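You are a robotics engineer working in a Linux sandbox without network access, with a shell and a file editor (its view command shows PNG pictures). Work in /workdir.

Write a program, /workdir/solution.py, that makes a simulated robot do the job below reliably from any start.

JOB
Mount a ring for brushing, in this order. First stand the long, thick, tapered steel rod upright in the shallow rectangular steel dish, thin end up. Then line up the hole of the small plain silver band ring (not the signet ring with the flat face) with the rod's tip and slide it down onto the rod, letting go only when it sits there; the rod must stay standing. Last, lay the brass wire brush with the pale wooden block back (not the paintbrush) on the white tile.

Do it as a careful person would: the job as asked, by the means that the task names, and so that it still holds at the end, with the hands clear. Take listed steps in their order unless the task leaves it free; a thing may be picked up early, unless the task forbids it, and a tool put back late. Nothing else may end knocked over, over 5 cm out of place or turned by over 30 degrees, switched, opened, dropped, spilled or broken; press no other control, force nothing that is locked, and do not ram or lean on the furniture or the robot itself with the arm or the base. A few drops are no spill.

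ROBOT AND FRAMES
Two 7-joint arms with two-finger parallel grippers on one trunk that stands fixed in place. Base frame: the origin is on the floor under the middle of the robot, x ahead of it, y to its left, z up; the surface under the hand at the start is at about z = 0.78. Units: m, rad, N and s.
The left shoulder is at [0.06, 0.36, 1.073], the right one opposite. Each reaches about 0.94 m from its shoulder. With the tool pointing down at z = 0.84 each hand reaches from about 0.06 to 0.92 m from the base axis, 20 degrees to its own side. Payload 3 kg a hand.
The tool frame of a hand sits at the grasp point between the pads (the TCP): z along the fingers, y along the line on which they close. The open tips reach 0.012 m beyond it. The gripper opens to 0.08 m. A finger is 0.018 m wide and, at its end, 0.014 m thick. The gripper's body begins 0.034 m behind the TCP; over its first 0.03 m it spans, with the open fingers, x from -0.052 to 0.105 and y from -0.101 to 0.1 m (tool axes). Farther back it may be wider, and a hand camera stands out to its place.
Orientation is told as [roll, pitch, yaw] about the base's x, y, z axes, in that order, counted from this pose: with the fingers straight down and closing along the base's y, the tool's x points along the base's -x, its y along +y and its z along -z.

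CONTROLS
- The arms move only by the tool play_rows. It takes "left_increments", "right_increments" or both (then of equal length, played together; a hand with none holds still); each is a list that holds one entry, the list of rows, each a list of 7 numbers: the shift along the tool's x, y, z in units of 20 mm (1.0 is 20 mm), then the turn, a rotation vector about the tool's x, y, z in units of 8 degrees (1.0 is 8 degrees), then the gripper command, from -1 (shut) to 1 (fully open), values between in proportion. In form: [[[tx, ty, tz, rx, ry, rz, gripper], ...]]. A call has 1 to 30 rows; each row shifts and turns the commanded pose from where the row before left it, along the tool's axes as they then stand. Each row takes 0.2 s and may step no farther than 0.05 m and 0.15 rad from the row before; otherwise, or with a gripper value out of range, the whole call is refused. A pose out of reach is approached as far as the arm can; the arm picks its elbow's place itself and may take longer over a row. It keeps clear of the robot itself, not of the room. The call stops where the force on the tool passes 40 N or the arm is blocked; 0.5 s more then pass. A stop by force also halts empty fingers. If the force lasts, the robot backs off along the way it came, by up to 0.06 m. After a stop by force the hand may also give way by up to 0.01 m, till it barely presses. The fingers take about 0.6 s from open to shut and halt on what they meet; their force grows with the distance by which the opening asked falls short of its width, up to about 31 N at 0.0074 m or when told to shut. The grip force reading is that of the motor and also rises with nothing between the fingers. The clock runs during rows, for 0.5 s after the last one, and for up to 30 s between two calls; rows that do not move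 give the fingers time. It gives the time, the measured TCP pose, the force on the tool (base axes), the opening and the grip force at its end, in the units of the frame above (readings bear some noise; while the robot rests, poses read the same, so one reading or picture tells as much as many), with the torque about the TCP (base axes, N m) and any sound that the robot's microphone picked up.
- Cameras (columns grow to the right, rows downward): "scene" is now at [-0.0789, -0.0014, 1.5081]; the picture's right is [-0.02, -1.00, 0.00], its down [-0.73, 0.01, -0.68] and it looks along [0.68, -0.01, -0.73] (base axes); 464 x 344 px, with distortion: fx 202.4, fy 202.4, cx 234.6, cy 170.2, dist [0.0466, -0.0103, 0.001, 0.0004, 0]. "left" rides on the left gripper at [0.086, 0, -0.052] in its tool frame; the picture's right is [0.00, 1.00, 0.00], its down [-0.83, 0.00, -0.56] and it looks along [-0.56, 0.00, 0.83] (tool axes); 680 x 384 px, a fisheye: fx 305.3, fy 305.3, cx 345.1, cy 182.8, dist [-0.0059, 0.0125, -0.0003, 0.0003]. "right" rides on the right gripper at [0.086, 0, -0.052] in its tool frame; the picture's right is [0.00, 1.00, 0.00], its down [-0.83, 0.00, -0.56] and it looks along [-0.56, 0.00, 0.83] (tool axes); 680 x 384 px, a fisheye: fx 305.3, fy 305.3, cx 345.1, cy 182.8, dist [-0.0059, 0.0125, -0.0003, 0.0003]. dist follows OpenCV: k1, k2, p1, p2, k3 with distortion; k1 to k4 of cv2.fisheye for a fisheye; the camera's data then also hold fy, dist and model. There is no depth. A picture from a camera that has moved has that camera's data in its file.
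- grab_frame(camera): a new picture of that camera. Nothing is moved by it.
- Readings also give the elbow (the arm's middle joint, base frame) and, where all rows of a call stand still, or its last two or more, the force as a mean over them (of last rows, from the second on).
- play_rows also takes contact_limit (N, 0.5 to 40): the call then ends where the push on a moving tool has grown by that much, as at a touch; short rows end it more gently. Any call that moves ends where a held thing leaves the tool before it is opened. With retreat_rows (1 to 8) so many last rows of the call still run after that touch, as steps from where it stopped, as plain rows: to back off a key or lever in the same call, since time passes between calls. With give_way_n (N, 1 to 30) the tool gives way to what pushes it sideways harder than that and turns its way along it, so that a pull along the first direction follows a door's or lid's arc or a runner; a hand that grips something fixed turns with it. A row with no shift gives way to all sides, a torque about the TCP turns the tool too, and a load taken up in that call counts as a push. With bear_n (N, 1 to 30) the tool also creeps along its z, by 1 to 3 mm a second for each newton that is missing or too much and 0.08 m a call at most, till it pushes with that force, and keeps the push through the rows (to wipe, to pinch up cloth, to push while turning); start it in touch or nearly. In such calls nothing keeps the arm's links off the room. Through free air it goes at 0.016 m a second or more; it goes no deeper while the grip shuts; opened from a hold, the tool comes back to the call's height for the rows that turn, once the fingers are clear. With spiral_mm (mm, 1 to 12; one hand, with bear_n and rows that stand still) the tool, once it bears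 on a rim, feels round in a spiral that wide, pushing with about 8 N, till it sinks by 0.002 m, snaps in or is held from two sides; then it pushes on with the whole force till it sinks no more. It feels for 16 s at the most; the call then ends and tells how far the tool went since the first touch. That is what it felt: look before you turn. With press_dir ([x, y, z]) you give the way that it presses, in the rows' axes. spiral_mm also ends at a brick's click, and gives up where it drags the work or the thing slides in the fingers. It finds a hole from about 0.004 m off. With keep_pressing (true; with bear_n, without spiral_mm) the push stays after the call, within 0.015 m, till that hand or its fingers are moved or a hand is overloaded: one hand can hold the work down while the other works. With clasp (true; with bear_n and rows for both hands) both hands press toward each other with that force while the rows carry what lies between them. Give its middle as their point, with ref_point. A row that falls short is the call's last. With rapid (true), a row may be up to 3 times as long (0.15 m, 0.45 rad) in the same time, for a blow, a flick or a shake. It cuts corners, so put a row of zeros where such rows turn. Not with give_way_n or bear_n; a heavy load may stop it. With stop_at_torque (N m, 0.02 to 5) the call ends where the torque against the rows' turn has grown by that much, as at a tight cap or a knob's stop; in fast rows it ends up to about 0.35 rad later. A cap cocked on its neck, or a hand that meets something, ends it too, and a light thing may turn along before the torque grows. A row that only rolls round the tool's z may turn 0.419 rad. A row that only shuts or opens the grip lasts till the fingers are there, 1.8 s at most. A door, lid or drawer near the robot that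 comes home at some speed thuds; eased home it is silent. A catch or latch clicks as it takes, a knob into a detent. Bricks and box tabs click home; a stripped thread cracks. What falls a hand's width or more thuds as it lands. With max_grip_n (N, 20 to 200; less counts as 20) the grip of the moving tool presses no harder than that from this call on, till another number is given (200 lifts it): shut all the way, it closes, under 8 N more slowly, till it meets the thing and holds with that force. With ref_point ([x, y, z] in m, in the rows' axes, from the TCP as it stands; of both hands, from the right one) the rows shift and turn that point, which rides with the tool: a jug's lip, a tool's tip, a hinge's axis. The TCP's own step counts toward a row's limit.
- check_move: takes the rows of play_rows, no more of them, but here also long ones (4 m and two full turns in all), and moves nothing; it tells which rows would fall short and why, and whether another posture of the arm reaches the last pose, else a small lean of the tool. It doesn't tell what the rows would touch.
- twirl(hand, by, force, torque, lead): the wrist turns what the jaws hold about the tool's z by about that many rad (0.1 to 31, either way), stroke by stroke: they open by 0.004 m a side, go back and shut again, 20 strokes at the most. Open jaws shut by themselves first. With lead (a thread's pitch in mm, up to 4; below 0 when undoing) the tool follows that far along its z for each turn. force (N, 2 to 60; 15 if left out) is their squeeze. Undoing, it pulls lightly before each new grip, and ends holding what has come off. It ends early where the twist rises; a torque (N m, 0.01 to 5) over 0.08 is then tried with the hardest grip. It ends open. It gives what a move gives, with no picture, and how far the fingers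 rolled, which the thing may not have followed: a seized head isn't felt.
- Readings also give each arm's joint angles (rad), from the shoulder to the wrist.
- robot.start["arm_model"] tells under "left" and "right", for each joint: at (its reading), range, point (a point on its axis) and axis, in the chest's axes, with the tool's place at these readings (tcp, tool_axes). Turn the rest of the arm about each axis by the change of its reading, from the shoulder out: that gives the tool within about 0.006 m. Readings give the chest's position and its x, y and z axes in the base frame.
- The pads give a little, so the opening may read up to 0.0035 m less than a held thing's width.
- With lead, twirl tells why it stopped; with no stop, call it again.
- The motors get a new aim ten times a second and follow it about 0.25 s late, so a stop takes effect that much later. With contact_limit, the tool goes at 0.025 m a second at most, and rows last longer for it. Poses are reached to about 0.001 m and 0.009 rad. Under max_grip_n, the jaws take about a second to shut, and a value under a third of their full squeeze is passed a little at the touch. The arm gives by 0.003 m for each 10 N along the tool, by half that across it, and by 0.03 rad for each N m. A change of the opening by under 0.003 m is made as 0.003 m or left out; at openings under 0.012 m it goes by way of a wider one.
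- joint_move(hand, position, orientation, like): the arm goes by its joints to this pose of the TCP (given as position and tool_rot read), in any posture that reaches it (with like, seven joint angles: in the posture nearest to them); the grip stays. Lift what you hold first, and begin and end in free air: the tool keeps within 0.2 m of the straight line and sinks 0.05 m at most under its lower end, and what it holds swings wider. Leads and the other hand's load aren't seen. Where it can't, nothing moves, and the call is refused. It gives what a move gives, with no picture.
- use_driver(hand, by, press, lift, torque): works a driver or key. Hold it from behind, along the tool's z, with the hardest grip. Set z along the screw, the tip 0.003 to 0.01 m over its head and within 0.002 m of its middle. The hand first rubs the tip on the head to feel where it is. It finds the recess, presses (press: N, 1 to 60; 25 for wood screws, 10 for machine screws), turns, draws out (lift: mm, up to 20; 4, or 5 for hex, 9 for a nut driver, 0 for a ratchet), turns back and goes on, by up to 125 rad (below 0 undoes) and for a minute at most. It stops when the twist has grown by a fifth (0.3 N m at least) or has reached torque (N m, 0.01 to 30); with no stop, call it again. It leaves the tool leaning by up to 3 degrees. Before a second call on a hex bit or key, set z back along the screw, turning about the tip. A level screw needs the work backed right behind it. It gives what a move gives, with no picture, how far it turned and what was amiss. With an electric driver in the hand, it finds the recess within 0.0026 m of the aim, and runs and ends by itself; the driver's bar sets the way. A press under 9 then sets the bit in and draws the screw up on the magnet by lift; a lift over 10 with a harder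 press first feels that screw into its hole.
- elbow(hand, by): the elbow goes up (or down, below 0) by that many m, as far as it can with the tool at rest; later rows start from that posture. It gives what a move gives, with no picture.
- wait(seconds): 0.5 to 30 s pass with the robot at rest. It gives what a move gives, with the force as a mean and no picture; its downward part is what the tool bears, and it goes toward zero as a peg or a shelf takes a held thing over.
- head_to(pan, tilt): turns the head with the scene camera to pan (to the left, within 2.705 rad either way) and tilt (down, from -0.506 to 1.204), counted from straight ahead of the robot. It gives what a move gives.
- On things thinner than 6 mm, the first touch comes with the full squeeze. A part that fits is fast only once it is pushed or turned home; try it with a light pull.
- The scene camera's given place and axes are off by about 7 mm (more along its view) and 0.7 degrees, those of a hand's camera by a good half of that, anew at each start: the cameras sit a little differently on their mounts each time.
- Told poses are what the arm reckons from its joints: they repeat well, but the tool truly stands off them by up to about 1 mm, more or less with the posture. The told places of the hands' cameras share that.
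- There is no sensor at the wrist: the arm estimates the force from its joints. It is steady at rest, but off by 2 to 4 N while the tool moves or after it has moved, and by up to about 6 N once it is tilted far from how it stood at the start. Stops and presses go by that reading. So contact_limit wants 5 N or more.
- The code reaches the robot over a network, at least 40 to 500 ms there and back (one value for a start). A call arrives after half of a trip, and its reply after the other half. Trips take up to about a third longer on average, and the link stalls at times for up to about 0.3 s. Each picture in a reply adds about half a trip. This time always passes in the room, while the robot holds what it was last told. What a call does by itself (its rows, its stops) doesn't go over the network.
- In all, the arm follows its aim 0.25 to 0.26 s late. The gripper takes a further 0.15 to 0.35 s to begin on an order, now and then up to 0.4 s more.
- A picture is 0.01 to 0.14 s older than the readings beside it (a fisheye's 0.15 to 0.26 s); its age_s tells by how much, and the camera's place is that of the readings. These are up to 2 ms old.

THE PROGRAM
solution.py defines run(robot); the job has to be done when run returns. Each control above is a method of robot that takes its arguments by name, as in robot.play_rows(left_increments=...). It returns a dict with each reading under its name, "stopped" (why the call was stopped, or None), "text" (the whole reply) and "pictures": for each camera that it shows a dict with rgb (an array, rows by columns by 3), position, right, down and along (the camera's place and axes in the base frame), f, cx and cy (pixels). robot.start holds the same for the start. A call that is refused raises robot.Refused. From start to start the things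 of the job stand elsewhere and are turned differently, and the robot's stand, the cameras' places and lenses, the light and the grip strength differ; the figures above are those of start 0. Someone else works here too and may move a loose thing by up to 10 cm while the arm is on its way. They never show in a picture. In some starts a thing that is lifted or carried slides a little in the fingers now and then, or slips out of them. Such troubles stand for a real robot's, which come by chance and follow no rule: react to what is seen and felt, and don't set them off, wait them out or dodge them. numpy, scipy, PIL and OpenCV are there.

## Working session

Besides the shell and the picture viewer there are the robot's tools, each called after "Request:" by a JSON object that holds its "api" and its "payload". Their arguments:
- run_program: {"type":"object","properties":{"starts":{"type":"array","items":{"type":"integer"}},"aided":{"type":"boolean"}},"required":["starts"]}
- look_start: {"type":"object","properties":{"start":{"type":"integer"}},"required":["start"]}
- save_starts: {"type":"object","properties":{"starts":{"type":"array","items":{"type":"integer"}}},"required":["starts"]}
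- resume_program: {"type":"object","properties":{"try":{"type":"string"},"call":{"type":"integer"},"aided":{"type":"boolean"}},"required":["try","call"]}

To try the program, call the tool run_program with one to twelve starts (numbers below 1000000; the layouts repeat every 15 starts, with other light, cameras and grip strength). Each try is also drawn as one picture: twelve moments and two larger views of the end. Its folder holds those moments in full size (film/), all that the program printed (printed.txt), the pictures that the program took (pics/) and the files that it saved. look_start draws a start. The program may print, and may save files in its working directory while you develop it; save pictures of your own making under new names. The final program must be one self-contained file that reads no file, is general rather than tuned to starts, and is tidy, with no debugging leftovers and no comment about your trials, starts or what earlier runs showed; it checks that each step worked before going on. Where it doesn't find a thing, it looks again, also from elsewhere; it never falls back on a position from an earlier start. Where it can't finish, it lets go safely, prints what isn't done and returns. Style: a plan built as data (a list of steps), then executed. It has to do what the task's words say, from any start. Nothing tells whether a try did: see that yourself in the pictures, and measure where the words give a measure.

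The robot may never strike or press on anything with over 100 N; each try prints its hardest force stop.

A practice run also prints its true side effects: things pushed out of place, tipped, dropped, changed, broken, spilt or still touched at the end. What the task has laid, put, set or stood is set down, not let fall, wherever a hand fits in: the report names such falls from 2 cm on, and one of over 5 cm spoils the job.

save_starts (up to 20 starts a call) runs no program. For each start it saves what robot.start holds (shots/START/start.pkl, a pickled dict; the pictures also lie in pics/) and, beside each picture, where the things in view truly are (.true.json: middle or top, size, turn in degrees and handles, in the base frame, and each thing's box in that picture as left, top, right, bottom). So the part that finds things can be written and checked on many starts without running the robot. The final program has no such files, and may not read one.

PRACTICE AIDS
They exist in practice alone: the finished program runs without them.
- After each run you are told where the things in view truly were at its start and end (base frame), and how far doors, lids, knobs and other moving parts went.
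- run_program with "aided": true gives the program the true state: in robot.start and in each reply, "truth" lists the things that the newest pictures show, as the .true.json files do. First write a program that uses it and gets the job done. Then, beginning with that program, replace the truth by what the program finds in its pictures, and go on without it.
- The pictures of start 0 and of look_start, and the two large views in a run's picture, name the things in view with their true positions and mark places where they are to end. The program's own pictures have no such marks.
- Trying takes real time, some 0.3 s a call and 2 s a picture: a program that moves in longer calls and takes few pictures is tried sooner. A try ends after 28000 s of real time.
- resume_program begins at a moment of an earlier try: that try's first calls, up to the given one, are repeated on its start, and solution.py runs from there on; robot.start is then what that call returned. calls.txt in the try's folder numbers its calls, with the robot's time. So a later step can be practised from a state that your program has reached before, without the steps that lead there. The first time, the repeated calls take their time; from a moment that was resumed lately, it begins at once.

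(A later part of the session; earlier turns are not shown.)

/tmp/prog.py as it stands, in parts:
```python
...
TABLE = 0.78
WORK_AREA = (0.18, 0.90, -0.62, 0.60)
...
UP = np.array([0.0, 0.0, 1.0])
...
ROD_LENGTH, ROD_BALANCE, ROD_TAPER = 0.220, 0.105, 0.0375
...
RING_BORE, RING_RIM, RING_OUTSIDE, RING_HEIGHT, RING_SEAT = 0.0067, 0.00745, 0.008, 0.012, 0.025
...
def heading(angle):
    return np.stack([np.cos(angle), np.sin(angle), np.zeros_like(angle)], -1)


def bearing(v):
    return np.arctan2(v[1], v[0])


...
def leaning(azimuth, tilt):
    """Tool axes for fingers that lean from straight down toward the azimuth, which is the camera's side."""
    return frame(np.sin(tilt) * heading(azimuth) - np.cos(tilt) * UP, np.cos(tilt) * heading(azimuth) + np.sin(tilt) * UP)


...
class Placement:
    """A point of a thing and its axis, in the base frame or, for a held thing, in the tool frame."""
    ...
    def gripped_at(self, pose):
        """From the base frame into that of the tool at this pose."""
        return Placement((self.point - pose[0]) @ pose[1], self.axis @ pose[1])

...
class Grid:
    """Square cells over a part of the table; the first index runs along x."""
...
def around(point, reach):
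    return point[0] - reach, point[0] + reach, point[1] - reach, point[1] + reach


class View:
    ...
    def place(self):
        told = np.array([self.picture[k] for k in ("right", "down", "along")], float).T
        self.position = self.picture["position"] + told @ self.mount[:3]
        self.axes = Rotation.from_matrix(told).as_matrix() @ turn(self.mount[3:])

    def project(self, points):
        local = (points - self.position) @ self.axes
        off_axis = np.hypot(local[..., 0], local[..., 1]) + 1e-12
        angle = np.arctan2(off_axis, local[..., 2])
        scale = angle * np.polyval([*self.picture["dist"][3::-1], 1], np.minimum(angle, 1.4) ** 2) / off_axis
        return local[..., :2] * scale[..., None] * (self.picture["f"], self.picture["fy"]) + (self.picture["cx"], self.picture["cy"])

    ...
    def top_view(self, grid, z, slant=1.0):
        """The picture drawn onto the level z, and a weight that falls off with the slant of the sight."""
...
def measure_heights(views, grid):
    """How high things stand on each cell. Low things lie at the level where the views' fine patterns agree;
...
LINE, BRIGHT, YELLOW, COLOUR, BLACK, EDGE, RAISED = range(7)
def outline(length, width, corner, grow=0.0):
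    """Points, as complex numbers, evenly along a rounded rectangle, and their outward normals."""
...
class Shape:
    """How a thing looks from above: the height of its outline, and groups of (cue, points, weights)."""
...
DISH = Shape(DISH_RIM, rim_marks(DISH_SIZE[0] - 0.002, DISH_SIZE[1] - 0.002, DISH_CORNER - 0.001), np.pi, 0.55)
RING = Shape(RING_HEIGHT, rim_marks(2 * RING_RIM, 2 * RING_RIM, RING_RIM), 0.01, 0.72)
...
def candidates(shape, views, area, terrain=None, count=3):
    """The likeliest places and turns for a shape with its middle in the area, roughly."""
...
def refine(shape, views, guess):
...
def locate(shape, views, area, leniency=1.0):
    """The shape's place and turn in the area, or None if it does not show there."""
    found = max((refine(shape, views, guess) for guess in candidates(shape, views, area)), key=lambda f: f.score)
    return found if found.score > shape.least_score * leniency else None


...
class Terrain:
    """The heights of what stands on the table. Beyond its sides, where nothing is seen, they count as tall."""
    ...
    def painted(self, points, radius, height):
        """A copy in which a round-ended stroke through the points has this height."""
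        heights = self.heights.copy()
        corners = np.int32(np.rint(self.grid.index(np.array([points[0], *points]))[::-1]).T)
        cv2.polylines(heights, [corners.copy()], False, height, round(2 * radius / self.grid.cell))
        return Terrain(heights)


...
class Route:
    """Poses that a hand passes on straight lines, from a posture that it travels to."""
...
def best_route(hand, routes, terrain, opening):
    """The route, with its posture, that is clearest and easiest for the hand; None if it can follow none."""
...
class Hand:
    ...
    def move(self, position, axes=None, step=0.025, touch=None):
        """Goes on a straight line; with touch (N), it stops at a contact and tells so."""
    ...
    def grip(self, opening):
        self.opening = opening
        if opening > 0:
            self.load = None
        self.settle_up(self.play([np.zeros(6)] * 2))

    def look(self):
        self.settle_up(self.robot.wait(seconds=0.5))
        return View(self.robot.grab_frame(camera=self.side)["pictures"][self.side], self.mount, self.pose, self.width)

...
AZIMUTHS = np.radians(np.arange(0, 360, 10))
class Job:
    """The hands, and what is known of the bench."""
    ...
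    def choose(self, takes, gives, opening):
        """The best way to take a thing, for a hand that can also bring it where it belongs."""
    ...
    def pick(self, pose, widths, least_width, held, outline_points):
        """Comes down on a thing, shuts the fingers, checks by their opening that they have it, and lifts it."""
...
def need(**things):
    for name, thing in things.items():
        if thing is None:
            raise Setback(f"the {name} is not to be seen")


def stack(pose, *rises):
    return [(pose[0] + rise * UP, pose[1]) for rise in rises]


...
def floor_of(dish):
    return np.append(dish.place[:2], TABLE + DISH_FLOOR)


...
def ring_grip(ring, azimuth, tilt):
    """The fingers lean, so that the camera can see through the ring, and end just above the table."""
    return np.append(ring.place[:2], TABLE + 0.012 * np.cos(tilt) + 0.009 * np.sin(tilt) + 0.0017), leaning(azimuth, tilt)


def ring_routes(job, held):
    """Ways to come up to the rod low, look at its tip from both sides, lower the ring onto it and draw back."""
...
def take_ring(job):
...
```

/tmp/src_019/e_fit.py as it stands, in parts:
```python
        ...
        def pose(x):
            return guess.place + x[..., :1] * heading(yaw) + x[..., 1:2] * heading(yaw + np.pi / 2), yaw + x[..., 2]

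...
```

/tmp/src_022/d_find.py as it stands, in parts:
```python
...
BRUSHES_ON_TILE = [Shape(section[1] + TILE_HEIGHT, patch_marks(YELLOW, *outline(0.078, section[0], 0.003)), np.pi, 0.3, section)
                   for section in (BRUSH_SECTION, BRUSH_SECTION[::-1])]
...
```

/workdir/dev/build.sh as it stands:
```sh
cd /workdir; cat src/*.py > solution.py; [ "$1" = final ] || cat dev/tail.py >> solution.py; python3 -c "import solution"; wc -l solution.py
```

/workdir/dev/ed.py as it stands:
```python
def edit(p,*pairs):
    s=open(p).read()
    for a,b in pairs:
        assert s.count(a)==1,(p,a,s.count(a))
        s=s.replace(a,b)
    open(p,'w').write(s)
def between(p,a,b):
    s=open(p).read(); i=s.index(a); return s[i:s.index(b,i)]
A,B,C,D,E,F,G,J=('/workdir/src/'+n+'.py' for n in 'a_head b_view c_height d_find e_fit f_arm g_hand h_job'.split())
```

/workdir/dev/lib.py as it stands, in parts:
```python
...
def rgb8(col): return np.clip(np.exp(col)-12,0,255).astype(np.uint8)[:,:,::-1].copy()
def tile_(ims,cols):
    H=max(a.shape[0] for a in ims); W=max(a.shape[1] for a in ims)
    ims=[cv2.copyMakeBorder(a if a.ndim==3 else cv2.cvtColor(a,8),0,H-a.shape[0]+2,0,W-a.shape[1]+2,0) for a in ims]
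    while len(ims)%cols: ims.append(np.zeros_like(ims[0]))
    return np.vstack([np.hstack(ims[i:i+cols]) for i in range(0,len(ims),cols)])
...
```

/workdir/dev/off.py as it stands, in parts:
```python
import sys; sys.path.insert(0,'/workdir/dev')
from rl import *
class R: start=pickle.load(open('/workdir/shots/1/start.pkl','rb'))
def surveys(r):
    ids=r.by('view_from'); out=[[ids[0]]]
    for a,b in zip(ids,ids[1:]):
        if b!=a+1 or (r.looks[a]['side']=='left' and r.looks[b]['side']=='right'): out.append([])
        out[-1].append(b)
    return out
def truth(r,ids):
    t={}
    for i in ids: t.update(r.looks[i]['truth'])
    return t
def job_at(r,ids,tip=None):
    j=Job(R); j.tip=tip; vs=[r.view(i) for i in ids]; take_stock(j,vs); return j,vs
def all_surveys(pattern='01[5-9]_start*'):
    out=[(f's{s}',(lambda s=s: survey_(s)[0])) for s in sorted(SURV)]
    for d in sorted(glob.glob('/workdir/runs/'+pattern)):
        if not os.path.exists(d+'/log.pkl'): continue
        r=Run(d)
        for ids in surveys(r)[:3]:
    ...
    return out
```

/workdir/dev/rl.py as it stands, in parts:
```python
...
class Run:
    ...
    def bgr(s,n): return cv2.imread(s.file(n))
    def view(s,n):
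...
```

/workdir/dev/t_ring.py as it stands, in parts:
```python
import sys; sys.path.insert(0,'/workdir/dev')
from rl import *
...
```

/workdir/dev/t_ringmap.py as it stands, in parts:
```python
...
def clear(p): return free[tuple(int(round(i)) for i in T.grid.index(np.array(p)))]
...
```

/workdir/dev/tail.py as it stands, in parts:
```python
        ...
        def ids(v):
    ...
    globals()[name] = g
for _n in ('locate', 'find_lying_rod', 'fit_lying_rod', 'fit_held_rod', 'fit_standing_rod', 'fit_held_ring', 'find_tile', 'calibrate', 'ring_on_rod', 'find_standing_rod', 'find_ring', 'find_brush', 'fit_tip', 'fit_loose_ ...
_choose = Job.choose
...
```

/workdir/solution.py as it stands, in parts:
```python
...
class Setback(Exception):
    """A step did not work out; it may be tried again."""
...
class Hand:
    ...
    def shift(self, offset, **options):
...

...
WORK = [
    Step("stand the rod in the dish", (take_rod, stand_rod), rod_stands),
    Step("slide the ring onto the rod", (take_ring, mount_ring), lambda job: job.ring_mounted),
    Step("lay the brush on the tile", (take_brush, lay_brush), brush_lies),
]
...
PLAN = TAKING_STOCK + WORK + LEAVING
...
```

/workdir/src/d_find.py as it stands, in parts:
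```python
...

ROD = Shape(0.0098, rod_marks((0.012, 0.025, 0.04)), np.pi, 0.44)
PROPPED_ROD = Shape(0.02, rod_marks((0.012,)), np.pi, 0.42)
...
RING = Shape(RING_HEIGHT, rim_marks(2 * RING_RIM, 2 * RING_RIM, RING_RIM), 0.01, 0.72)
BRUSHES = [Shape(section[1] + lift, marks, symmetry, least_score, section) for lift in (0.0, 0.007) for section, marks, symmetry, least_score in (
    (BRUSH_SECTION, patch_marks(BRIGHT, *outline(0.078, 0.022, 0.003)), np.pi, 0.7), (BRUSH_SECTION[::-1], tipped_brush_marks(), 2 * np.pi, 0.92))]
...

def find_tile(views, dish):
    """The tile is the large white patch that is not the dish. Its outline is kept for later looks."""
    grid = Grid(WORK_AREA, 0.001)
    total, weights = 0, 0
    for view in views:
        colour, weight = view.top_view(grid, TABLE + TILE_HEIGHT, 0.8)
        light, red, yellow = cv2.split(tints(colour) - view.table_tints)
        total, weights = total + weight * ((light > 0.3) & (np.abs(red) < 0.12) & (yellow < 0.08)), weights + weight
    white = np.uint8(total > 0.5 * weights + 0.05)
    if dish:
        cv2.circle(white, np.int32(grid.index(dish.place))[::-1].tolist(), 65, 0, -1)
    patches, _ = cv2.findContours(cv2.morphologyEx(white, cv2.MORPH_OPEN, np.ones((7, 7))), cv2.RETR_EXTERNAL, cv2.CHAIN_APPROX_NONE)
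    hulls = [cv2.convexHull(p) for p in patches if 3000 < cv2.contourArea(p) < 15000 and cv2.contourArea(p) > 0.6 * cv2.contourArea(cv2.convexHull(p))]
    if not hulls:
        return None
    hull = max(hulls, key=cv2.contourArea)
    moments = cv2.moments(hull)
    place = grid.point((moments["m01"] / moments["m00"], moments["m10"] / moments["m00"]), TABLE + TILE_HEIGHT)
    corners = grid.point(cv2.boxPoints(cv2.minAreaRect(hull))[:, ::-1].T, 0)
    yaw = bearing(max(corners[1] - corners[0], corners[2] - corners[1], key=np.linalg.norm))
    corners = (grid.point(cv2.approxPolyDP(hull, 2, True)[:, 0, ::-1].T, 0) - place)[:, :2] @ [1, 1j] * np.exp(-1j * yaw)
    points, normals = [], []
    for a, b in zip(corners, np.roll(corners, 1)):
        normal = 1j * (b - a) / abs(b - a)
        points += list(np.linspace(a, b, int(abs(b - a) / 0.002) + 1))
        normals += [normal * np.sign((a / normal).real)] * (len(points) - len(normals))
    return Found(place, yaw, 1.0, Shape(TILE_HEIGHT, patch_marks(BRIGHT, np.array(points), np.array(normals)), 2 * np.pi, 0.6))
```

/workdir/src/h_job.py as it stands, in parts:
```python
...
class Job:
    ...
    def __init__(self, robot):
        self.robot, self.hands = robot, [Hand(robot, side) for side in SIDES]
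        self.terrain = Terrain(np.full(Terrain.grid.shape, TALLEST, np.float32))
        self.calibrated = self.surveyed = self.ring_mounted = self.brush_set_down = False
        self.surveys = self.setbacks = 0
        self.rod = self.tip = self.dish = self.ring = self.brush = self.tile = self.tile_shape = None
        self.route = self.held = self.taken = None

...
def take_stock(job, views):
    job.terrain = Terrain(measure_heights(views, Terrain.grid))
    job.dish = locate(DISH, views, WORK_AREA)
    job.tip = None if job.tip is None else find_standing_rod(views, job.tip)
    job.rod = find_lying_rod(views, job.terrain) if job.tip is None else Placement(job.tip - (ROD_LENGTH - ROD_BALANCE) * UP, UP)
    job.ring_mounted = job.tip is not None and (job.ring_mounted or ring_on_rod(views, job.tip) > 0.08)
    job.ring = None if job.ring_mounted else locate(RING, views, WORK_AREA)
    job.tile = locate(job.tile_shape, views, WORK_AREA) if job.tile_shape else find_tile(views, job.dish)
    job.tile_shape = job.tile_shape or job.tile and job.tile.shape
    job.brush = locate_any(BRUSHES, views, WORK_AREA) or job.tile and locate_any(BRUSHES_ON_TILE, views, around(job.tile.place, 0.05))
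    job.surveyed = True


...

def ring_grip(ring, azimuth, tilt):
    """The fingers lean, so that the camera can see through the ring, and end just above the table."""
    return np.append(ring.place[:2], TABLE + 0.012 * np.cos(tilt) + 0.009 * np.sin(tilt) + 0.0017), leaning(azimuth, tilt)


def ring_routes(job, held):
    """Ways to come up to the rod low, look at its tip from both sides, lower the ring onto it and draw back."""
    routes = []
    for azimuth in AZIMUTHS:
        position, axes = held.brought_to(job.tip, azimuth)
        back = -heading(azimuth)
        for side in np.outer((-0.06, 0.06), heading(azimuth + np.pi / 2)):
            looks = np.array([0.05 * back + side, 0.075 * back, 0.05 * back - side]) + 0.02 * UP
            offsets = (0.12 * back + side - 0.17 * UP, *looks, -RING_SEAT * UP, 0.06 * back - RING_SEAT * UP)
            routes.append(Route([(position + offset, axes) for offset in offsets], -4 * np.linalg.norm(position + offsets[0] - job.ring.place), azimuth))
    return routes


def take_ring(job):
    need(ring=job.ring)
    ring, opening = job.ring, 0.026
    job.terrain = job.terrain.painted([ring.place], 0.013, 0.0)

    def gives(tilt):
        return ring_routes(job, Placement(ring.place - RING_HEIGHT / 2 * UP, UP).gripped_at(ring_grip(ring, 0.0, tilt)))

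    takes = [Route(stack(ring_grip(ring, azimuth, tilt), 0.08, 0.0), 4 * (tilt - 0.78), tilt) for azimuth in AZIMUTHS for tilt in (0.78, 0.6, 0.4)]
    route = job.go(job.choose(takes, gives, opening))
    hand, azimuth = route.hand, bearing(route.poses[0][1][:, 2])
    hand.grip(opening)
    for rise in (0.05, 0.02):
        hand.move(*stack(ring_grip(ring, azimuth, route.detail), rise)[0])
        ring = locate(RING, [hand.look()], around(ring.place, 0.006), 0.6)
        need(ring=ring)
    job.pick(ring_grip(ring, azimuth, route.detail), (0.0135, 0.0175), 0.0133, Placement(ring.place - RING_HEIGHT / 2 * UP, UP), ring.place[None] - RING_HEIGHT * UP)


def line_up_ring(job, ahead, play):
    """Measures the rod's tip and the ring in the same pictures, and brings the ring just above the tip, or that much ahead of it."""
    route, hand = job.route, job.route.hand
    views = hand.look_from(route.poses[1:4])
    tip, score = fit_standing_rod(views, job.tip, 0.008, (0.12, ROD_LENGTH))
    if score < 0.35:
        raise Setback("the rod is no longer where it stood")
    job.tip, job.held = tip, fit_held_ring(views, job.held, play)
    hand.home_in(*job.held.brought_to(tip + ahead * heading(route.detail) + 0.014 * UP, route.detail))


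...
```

View /tmp/a.png

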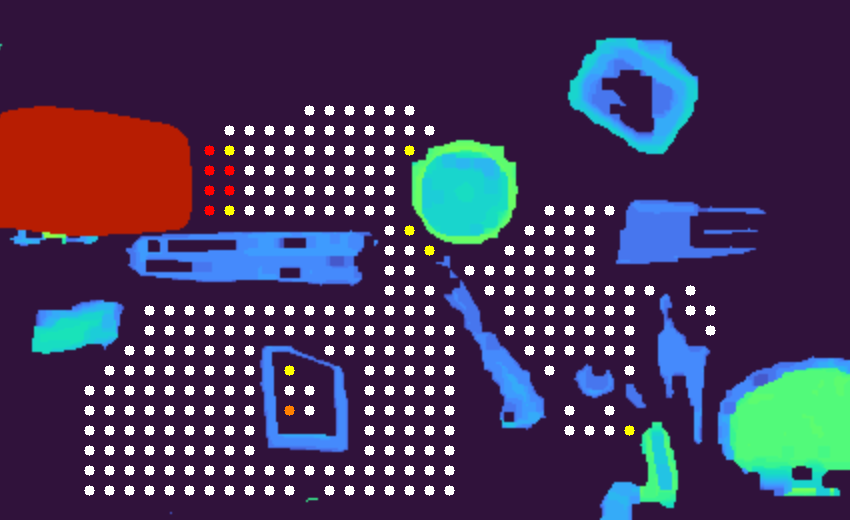

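```bash
cd /workdir; cat > dev/t_side.py <<'E'
from off import *
CASES=[('022_start57',(0.333,0.22,0.788)),('022_start59',(0.393,0.036,0.788)),('019_start51',(0.54,-0.251,0.788)),('022_start56',(0.421,0.093,0.793)),('022_start57',(0.281,-0.058,0.79))]
if __name__=='__main__':
  ims=[]
  for d,p in CASES:
    r=Run(d); ids=surveys(r)[-1]; vs=[r.view(i) for i in ids]; p=np.array(p)
    o=sorted(range(len(vs)),key=lambda k:np.linalg.norm(vs[k].position-p))
    n=0
    for k in o:
        c=vs[k].project(p).astype(int)
        if not(20<c[0]<660 and 20<c[1]<364) or vs[k].clear[c[1],c[0]]<1: continue
        ims.append(cv2.resize(r.bgr(ids[k])[c[1]-18:c[1]+18,c[0]-18:c[0]+18],(180,180),interpolation=cv2.INTER_CUBIC)); n+=1
        if n==4: break
    g=Grid(around(p,0.018),0.0002)
    for z in (0.792,0.796):
        tv=[v.top_view(g,z,0.8) for v in vs]; m=sum(c*w[...,None] for c,w in tv)/sum(w for c,w in tv)[...,None]
        ims.append(cv2.resize(cv2.convertScaleAbs(rgb8(m),alpha=1.4),(180,180)))
  cv2.imwrite('/tmp/a.png',tile_(ims,6))
E
dev/py dev/t_side.py; cat src/c_height.py
```

```text
# ---------------------------------------------------------------- heights

def tints(colour):
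    """Brightness, red against green and green against blue."""
    return cv2.transform(colour, np.array([[1 / 3, 1 / 3, 1 / 3], [1, -1, 0], [0, 1, -1]]))


def raised(layer, view, grid, height):
    """A layer drawn on the table, redrawn on a surface that much above the table."""
    gain = (view.position[2] - TABLE) / (view.position[2] - TABLE - height)
    i, j = grid.index(view.position)
    if np.ndim(height) == 0:
        move = np.array([[gain, 0, j * (1 - gain)], [0, gain, i * (1 - gain)]])
        return cv2.warpAffine(layer, move, grid.shape[::-1], flags=cv2.INTER_LINEAR | cv2.WARP_INVERSE_MAP)
    rows, columns = np.indices(grid.shape)
    return cv2.remap(layer, np.float32(j + gain * (columns - j)), np.float32(i + gain * (rows - i)), cv2.INTER_LINEAR)


def smoothest_choice(cost, step=0.06, jump=0.9):
    """The best level for each cell, where neighbours prefer to agree (semi-global matching)."""
    total = np.zeros_like(cost)
    for axis in (1, 2):
        for way in (1, -1):
            running = 0
            for line, out in zip(np.moveaxis(cost, axis, 0)[::way], np.moveaxis(total, axis, 0)[::way]):
                running = line + running
                out += running
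                running = running - running.min(0)
                running = np.minimum(np.minimum(running, jump), ndimage.minimum_filter1d(running, 3, axis=0) + step)
    return total.argmin(0)


def measure_heights(views, grid):
    """How high things stand on each cell. Low things lie at the level where the views' fine patterns agree;
    tall things stand where the views see through neither to that surface nor to the colour of the bare table."""
    patterns, sights = [], []
    for view in views:
        colour, weight = view.top_view(grid, TABLE)
        detail = tints(blur(colour, 0.6) - blur(colour, 2.0)) * np.float32([1, 1.5, 1])
        detail /= np.sqrt(blur((detail ** 2).sum(2), 1.2) + 0.015 ** 2)[..., None]
        patterns.append(np.dstack([detail * weight[..., None], weight]))
        light, red, yellow = cv2.split(tints(blur(colour, 1.0)) - view.table_tints)
        sights.append(np.dstack([(np.hypot(red, yellow) < 0.07) & (light < 0.3) & (weight > 0.02), weight > 0.02]))

    levels = np.concatenate([np.arange(-0.06, -0.002, 0.005), np.arange(0, 0.05, 0.002)])
    cost = np.zeros((len(levels),) + grid.shape, np.float32)
    for k, level in enumerate(levels):
        total, squares = 0, 0
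        for view, pattern in zip(views, patterns):
            moved = raised(pattern, view, grid, level)
            total, squares = total + moved, squares + moved ** 2
        pairs = total ** 2 - squares
        cost[k] = 0.04 * (level != 0) - blur(pairs[..., :3].sum(2) / (pairs[..., 3] + 0.3), 1.2)
    surface = levels[smoothest_choice(cost)]

    for view, pattern in zip(views, patterns):
        pattern[:] = raised(pattern, view, grid, surface)
    total = sum(patterns)
    for own, sight in zip(patterns, sights):
        a, b = own[..., :3], (total - own)[..., :3]
        likeness = blur((a * b).sum(2), 3) / np.sqrt(blur((a * a).sum(2), 3) * blur((b * b).sum(2), 3) + 1e-9)
        sight[..., 0] |= (likeness > 0.45) & sight[..., 1] & (own[..., 3] > 0.1) & (total[..., 3] - own[..., 3] > 0.5)
    levels, solid = np.arange(0.055, TALLEST, 0.005), []
    for level in levels:
        through, seen = cv2.split(sum(raised(np.float32(sight), view, grid, level) for view, sight in zip(views, sights)))
        solid.append(ndimage.binary_opening((through < 0.3 * seen) & (seen > 1.9), np.ones((3, 3))))
    heights = np.float32(ndimage.minimum_filter(np.maximum(surface, 0), 5))
    lumps, _ = ndimage.label(solid)
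    for label in np.flatnonzero(np.bincount(lumps.ravel())[1:] * grid.cell ** 2 * 0.005 > 2e-5) + 1:
        level, rows, columns = np.nonzero(lumps == label)
        if levels[level.min()] < 0.08:
            cv2.fillConvexPoly(heights, cv2.convexHull(np.int32(np.column_stack([columns, rows]))), levels[level.max()])
    return heights
```

View /tmp/a.png

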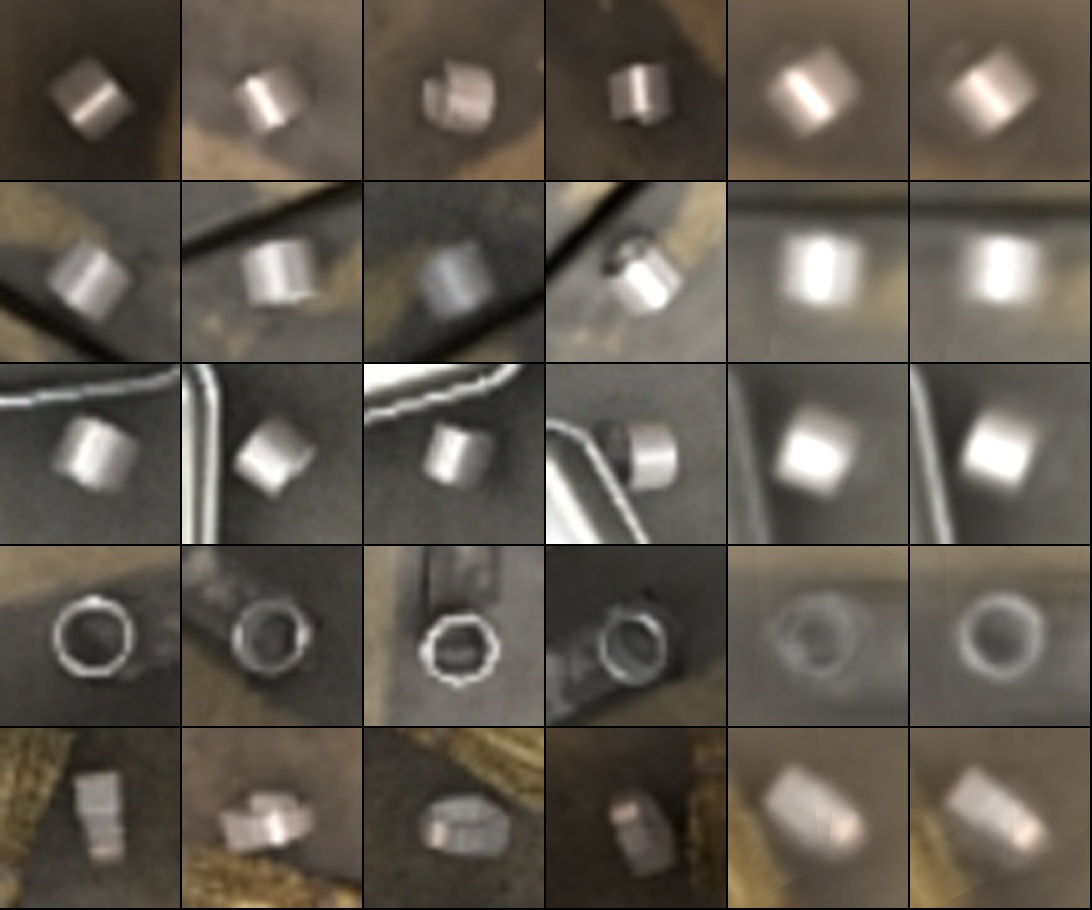

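```bash
cd /workdir; cat > dev/t_side2.py <<'E'
from t_side import *
import multiprocessing as mp
def marks(a=0.4,b=0.25):
    stripe=np.linspace(-0.0045,0.0045,10)+0j
    ends=np.concatenate([w*0.006+1j*np.linspace(-0.004,0.004,9) for w in (-1,1)])
    around_=outline(0.012,0.016,0.002,0.003)[0]
    return [(LINE,stripe,a),(BRIGHT,outline(0.008,0.008,0.001)[0],0.3),(BRIGHT,around_,-0.4),(EDGE,ends,0.5),(EDGE,np.append(stripe+0.002j,stripe-0.002j),-b),(COLOUR,stripe,-0.5)]
SH=[Shape(0.014,marks(),np.pi,0.5),Shape(RING_HEIGHT+0.006,RING.marks,0.01,0.72)]
def one(a):
    name,k=a; vs=G[name](); sh=SH[k]
    c=sorted((refine(sh,vs,g) for g in candidates(sh,vs,WORK_AREA,None,4)),key=lambda f:-f.score)
    return name+' '+' | '.join('%.3f %.3f y%.0f s%.2f'%(*f.place[:2],np.degrees(f.yaw),f.score) for f in c[:3])
G={}
for d in ['022_start57','022_start59','019_start51','022_start56','019_start49','019_start50']+[f'024_start{s}' for s in range(64,69)]+[f'025_start{s}' for s in range(69,74)]:
    G[d]=lambda d=d:[Run(d).view(i) for i in surveys(Run(d))[-1]]
if __name__=='__main__':
    with mp.Pool(2) as p:
        for k in map(int,sys.argv[1:]):
            print(k); print('\n'.join(p.map(one,[(n,k) for n in G])))
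E
time dev/py dev/t_side2.py 0 1
```

```text
0
022_start57 0.334 0.218 y38 s1.46 | 0.439 -0.618 y-0 s1.07 | 0.278 -0.061 y132 s0.90
022_start59 0.393 0.036 y-7 s1.27 | 0.438 -0.617 y-4 s1.23 | 0.279 -0.058 y134 s0.87
019_start51 0.539 -0.251 y66 s1.38 | 0.438 -0.620 y4 s1.00 | 0.279 -0.060 y136 s0.85
022_start56 0.439 -0.619 y3 s1.00 | 0.197 0.481 y0 s0.89 | 0.281 -0.058 y137 s0.88
019_start49 0.439 -0.620 y0 s1.11 | 0.696 -0.354 y141 s1.07 | 0.281 -0.058 y150 s0.84
019_start50 0.441 -0.620 y4 s1.22 | 0.281 -0.057 y134 s0.83 | 0.188 -0.159 y61 s0.83
024_start64 0.437 -0.619 y-0 s1.30 | 0.194 -0.428 y-2 s0.93 | 0.279 -0.059 y149 s0.92
024_start65 0.439 -0.618 y0 s1.26 | 0.200 -0.442 y-0 s1.01 | 0.277 -0.062 y146 s0.93
024_start66 0.438 -0.621 y-6 s1.09 | 0.276 -0.064 y142 s0.93 | 0.444 -0.541 y88 s0.86
024_start67 0.437 -0.619 y0 s1.04 | 0.281 -0.056 y137 s0.88 | 0.186 -0.159 y59 s0.87
024_start68 0.440 -0.619 y0 s1.03 | 0.200 -0.441 y-0 s0.97 | 0.617 -0.547 y113 s0.82
025_start69 0.439 -0.619 y-0 s1.25 | 0.199 -0.434 y-1 s1.05 | 0.186 -0.158 y61 s0.91
025_start70 0.438 -0.619 y-3 s1.15 | 0.198 -0.444 y-0 s1.06 | 0.280 -0.058 y135 s0.86
025_start71 0.439 -0.618 y-0 s1.29 | 0.616 -0.547 y9 s0.80 | 0.615 -0.574 y160 s0.79
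025_start72 0.437 -0.621 y0 s1.23 | 0.197 -0.439 y0 s1.12 | 0.184 -0.159 y68 s0.91
025_start73 0.436 -0.620 y0 s1.17 | 0.278 -0.061 y134 s0.88 | 0.183 -0.159 y64 s0.88
1
022_start57 0.440 -0.570 y-196 s0.73 | 0.435 -0.583 y18 s0.53 | 0.444 -0.551 y-9 s0.52
022_start59 0.434 -0.568 y9 s0.47 | 0.435 -0.582 y-157 s0.42 | 0.444 -0.582 y-9 s0.42
019_start51 0.433 -0.570 y-5 s0.56 | 0.443 -0.550 y6 s0.48 | 0.434 -0.583 y54 s0.47
022_start56 0.421 0.093 y-29 s1.17 | 0.440 -0.569 y31 s0.70 | 0.435 -0.582 y9 s0.50
019_start49 0.435 -0.570 y-2 s0.60 | 0.436 -0.583 y65 s0.52 | 0.444 -0.550 y7 s0.51
019_start50 0.436 -0.569 y10 s0.55 | 0.437 -0.583 y159 s0.49 | 0.446 -0.550 y-23 s0.48
024_start64 0.432 -0.569 y10 s0.51 | 0.195 -0.419 y21 s0.46 | 0.432 -0.537 y65 s0.44
024_start65 0.435 -0.568 y9 s0.45 | 0.435 -0.582 y62 s0.39 | 0.445 -0.582 y24 s0.38
024_start66 0.433 -0.570 y18 s0.60 | 0.195 -0.431 y16 s0.54 | 0.443 -0.551 y35 s0.52
024_start67 0.439 -0.568 y-2 s0.70 | 0.434 -0.581 y-69 s0.54 | 0.442 -0.549 y-37 s0.52
024_start68 0.441 -0.570 y-24 s0.69 | 0.445 -0.551 y40 s0.53 | 0.436 -0.583 y58 s0.50
025_start69 0.434 -0.569 y-8 s0.49 | 0.435 -0.583 y157 s0.44 | 0.445 -0.550 y-6 s0.41
025_start70 0.434 -0.569 y2 s0.57 | 0.444 -0.550 y-32 s0.51 | 0.434 -0.583 y-63 s0.49
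025_start71 0.434 -0.568 y9 s0.45 | 0.197 -0.421 y21 s0.42 | 0.435 -0.582 y69 s0.42
025_start72 0.433 -0.571 y-8 s0.54 | 0.433 -0.584 y59 s0.47 | 0.443 -0.552 y2 s0.43
025_start73 0.193 -0.416 y16 s0.49 | 0.432 -0.570 y-3 s0.47 | 0.441 -0.537 y15 s0.44
real	0m36.281s
user	1m4.859s
sys	0m5.376s
```

```bash
cd /workdir; rm -rf /tmp/src_025; cp -r src /tmp/src_025; cat > /tmp/e.py <<'E'
import sys; sys.path.insert(0,'/workdir/dev')
from ed import *
edit(D,('''ROD = Shape(0.0098''','''def tipped_ring_marks():
    """The ring lies on its side with its axis along x: a small bright patch with square ends and a glint down its middle."""
    glint, end = np.linspace(-0.0045, 0.0045, 10) + 0j, RING_HEIGHT / 2 + 1j * np.linspace(-0.004, 0.004, 9)
    return [(LINE, glint, 0.4), (COLOUR, glint, -0.5), (EDGE, np.append(end, -end), 0.5), (EDGE, np.append(glint + 0.002j, glint - 0.002j), -0.25),
            (BRIGHT, outline(0.008, 0.008, 0.001)[0], 0.3), (BRIGHT, outline(RING_HEIGHT, 2 * RING_OUTSIDE, 0.002, 0.003)[0], -0.4)]


ROD = Shape(0.0098'''),
('''BRUSHES = [Shape''','''RAISED_RING = Shape(RING_HEIGHT + 0.006, RING.marks, 0.01, 0.72)
TIPPED_RING = Shape(RING_HEIGHT, tipped_ring_marks(), np.pi, 0.85)
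BRUSHES = [Shape'''),
('''def find_tile(''','''def find_fallen_ring(views, first_views):
    """A ring on its side or on top of something flat, at a place where nothing like it showed at first."""
    rings = [refine(shape, views, guess) for shape in (RAISED_RING, TIPPED_RING) for guess in candidates(shape, views, WORK_AREA, count=6)]
    rings = [ring for ring in rings if ring.score > max(ring.shape.least_score, refine(ring.shape, first_views, ring).score + 0.45)]
    return max(rings, key=lambda ring: ring.score / ring.shape.least_score, default=None)


def find_tile('''))
edit(J,('''        self.route = self.held = self.taken = None''','''        self.first_views = self.route = self.held = self.taken = None'''),
('''    job.terrain = Terrain(measure_heights(views, Terrain.grid))
''','''    job.first_views = job.first_views or views
    job.terrain = Terrain(measure_heights(views, Terrain.grid))
'''),
('''else locate(RING, views, WORK_AREA)
''','''else locate(RING, views, WORK_AREA) or find_fallen_ring(views, job.first_views)
'''),
(between(J,'def ring_grip','def ring_routes'),'''def ring_grip(ring, azimuth, tilt):
    """The fingers lean, so that the camera can see through the ring, and end just above what it lies on."""
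    return ring.place + (0.012 * np.cos(tilt) + 0.009 * abs(np.sin(tilt)) + 0.0017 - RING_HEIGHT) * UP, leaning(azimuth, tilt)


def ring_placement(ring, azimuth):
    if ring.shape is TIPPED_RING:
        return Placement(np.append(ring.place[:2], TABLE + RING_OUTSIDE), heading(azimuth))
    return Placement(ring.place - RING_HEIGHT / 2 * UP, UP)


'''),
(between(J,'def take_ring','def line_up_ring'),'''def take_ring(job):
    """The ring is taken across its outside: from any side if it lies flat, along its axis if it has tipped over."""
    need(ring=job.ring)
    ring, tipped, opening = job.ring, job.ring.shape is TIPPED_RING, 0.026
    azimuths, tilts = (ring.yaw + np.array([0, np.pi]), (-0.35, -0.2, 0.0)) if tipped else (AZIMUTHS, (0.78, 0.6, 0.4))
    job.terrain = job.terrain.painted([ring.place], 0.013, 0.0)

    def gives(tilt):
        return ring_routes(job, ring_placement(ring, 0.0).gripped_at(ring_grip(ring, 0.0, tilt)))

    takes = [Route(stack(ring_grip(ring, azimuth, tilt), 0.08, 0.0), -4 * abs(tilt - tilts[0]), tilt) for azimuth in azimuths for tilt in tilts]
    route = job.go(job.choose(takes, gives, opening))
    hand, azimuth = route.hand, bearing(route.poses[0][1][:, 0])
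    hand.grip(opening)
    for rise in () if tipped else (0.05, 0.02):
        hand.move(*stack(ring_grip(ring, azimuth, route.detail), rise)[0])
        ring = locate(ring.shape, [hand.look()], around(ring.place, 0.006), 0.6)
        need(ring=ring)
    job.pick(ring_grip(ring, azimuth, route.detail), (0.0135, 0.0175), 0.0133, ring_placement(ring, azimuth), ring.place[None] - RING_HEIGHT * UP)


'''))
E
python3 /tmp/e.py; sed -i "s/'find_ring', 'find_brush'/'find_fallen_ring', 'find_brush'/" dev/tail.py
cat > /tmp/a.py <<'E'
from t_side import *
import multiprocessing as mp
class Stop(Exception): pass
def one(d):
    r=Run(d); S=surveys(r); first=[r.view(i) for i in S[0]]; vs=[r.view(i) for i in S[-1]]
    rings=[refine(sh,vs,g) for sh in (RAISED_RING,TIPPED_RING) for g in candidates(sh,vs,WORK_AREA,count=6)]
    rings=sorted([(f.score-refine(f.shape,first,f).score,f) for f in rings if f.score>f.shape.least_score-0.15],key=lambda a:-a[0])
    out=d+' '+' | '.join('%s %.3f %.3f y%.0f s%.2f new%.2f'%('T' if f.shape is TIPPED_RING else 'R',*f.place[:2],np.degrees(f.yaw),f.score,n) for n,f in rings[:3])
    f=find_fallen_ring(vs,first)
    if f:
        j=Job(R); j.terrain=Terrain(measure_heights(vs,Terrain.grid)); j.dish=locate(DISH,vs,WORK_AREA); j.tip=floor_of(j.dish)+ROD_LENGTH*UP; j.ring=f
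        def go(route): j.route=route; raise Stop
        j.go=go
        try: take_ring(j)
        except Stop: pass
        q=j.route; g=q and best_route(q.hand,ring_routes(j,ring_placement(f,0.0).gripped_at(ring_grip(f,0.0,q.detail))),j.terrain,0.05)
        out+='\n     route '+str(q and (q.hand.side,round(q.merit,2),q.detail,round(g.merit,2)))
    return out
with mp.Pool(2) as p: print('\n'.join(p.map(one,['022_start57','022_start59','019_start51','022_start56','019_start49','019_start50','024_start64','024_start66','024_start67','025_start71','025_start73','022_start58'])))
E
dev/py /tmp/a.py; grep -h "Dropped" runs/019_start49/log.txt runs/019_start50/log.txt | cut -c1-150
```

```text
022_start57 T 0.334 0.218 y33 s1.36 new1.28 | T 0.195 0.493 y3 s0.86 new0.63 | T 0.195 0.440 y-1 s0.79 new0.19
     route ('right', np.float64(-1.57), -0.35, np.float64(-2.32))
022_start59 T 0.393 0.036 y174 s1.21 new0.95 | T 0.196 0.436 y-2 s0.81 new0.53 | T 0.281 -0.056 y136 s0.91 new-0.00
     route ('right', np.float64(-0.63), -0.35, np.float64(-1.42))
019_start51 T 0.539 -0.251 y64 s1.21 new1.05 | T 0.426 0.192 y-7 s0.71 new0.01 | T 0.281 -0.058 y142 s0.93 new0.00
     route None
022_start56 R 0.421 0.093 y-29 s1.17 new1.02 | T 0.196 0.430 y-0 s0.87 new0.67 | T 0.281 -0.058 y140 s0.92 new0.08
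     route ('left', np.float64(-0.36), 0.78, np.float64(-1.06))
019_start49 T 0.697 -0.355 y144 s0.97 new0.33 | T 0.280 -0.059 y145 s0.86 new0.04 | R 0.435 -0.570 y-2 s0.60 new0.02
019_start50 T 0.281 -0.057 y146 s0.92 new0.02 | T 0.453 0.193 y-1 s0.72 new0.02 | T 0.441 -0.621 y4 s1.10 new0.00
024_start64 T 0.279 -0.058 y149 s0.97 new0.08 | T 0.651 -0.415 y23 s0.80 new0.07 | T 0.193 -0.428 y-1 s0.90 new0.02
024_start66 T 0.444 -0.542 y90 s0.85 new0.09 | T 0.383 -0.504 y95 s0.72 new0.05 | T 0.281 -0.059 y147 s0.90 new0.03
024_start67 T 0.443 -0.539 y90 s0.76 new0.07 | T 0.281 -0.056 y141 s0.90 new0.04 | T 0.185 -0.159 y60 s0.92 new-0.00
025_start71 T 0.331 -0.510 y101 s0.73 new0.07 | T 0.280 -0.056 y159 s0.83 new0.03 | T 0.184 -0.157 y66 s0.73 new-0.04
025_start73 T 0.442 -0.540 y90 s0.79 new0.09 | T 0.280 -0.059 y148 s0.92 new0.06 | T 0.496 -0.414 y95 s0.75 new0.03
022_start58 T 0.196 -0.492 y2 s0.96 new0.53 | T 0.196 -0.532 y1 s0.86 new0.38 | T 0.197 -0.452 y-1 s1.02 new0.16
     route None
Dropped [ 0.5819 -0.2517  1.0344] ([0.596, -0.311, 0.786], 0, -106.0)
Dropped [ 0.5366 -0.3386  1.0344] ([0.693, -0.354, 0.792], 90, 37.0)
Dropped [ 0.4724 -0.2772  1.0345] ([0.512, -0.276, 0.786], 0, -42.0)
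Dropped [ 0.5534 -0.1845  1.036 ] ([0.613, -0.285, 0.792], 90, 110.0)
```

```bash
cd /workdir; sed -i 's/tipped_ring_marks(), np.pi, 0.85)/tipped_ring_marks(), np.pi, 0.9)/; s/first_views, ring).score + 0.45/first_views, ring).score + 0.7/' src/d_find.py
cat > dev/scen_tip.py <<'E'

# ----- practice scenario: let the ring fall on its side on purpose -----
_drops = [0]
def _truth(hand, name):
    for side in ('scene', hand.side):
        for t in hand.robot.grab_frame(camera=side).get('truth') or []:
            if t['name'] == name: return t['centre'], t.get('tilt'), t['yaw']
_mount = mount_ring
def mount_ring(job):
    _drops[0] += 1
    if _drops[0] > 1: return _mount(job)
    hand = job.route.hand
    azimuth = bearing(hand.aim[1][:, 0])
    hand.move(hand.aim[0] + 0.02 * UP, leaning(azimuth, job.route.detail - 1.05))
    hand.shift(-0.03 * UP)
    hand.grip(0.04); hand.shift(0.04 * UP); hand.robot.wait(seconds=2)
    print('Dropped ring', hand.pose[0], _truth(hand, 'plain band ring'))
    raise Setback('practice drop')
WORK[1].actions = (take_ring, mount_ring)
del PLAN[4]
BRUSHES = BRUSHES_ON_TILE = []
MOST_SETBACKS = 5
E
sh dev/build.sh; cat dev/scen_tip.py >> solution.py; python3 -c "import solution"
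```

```text
1526 solution.py
```

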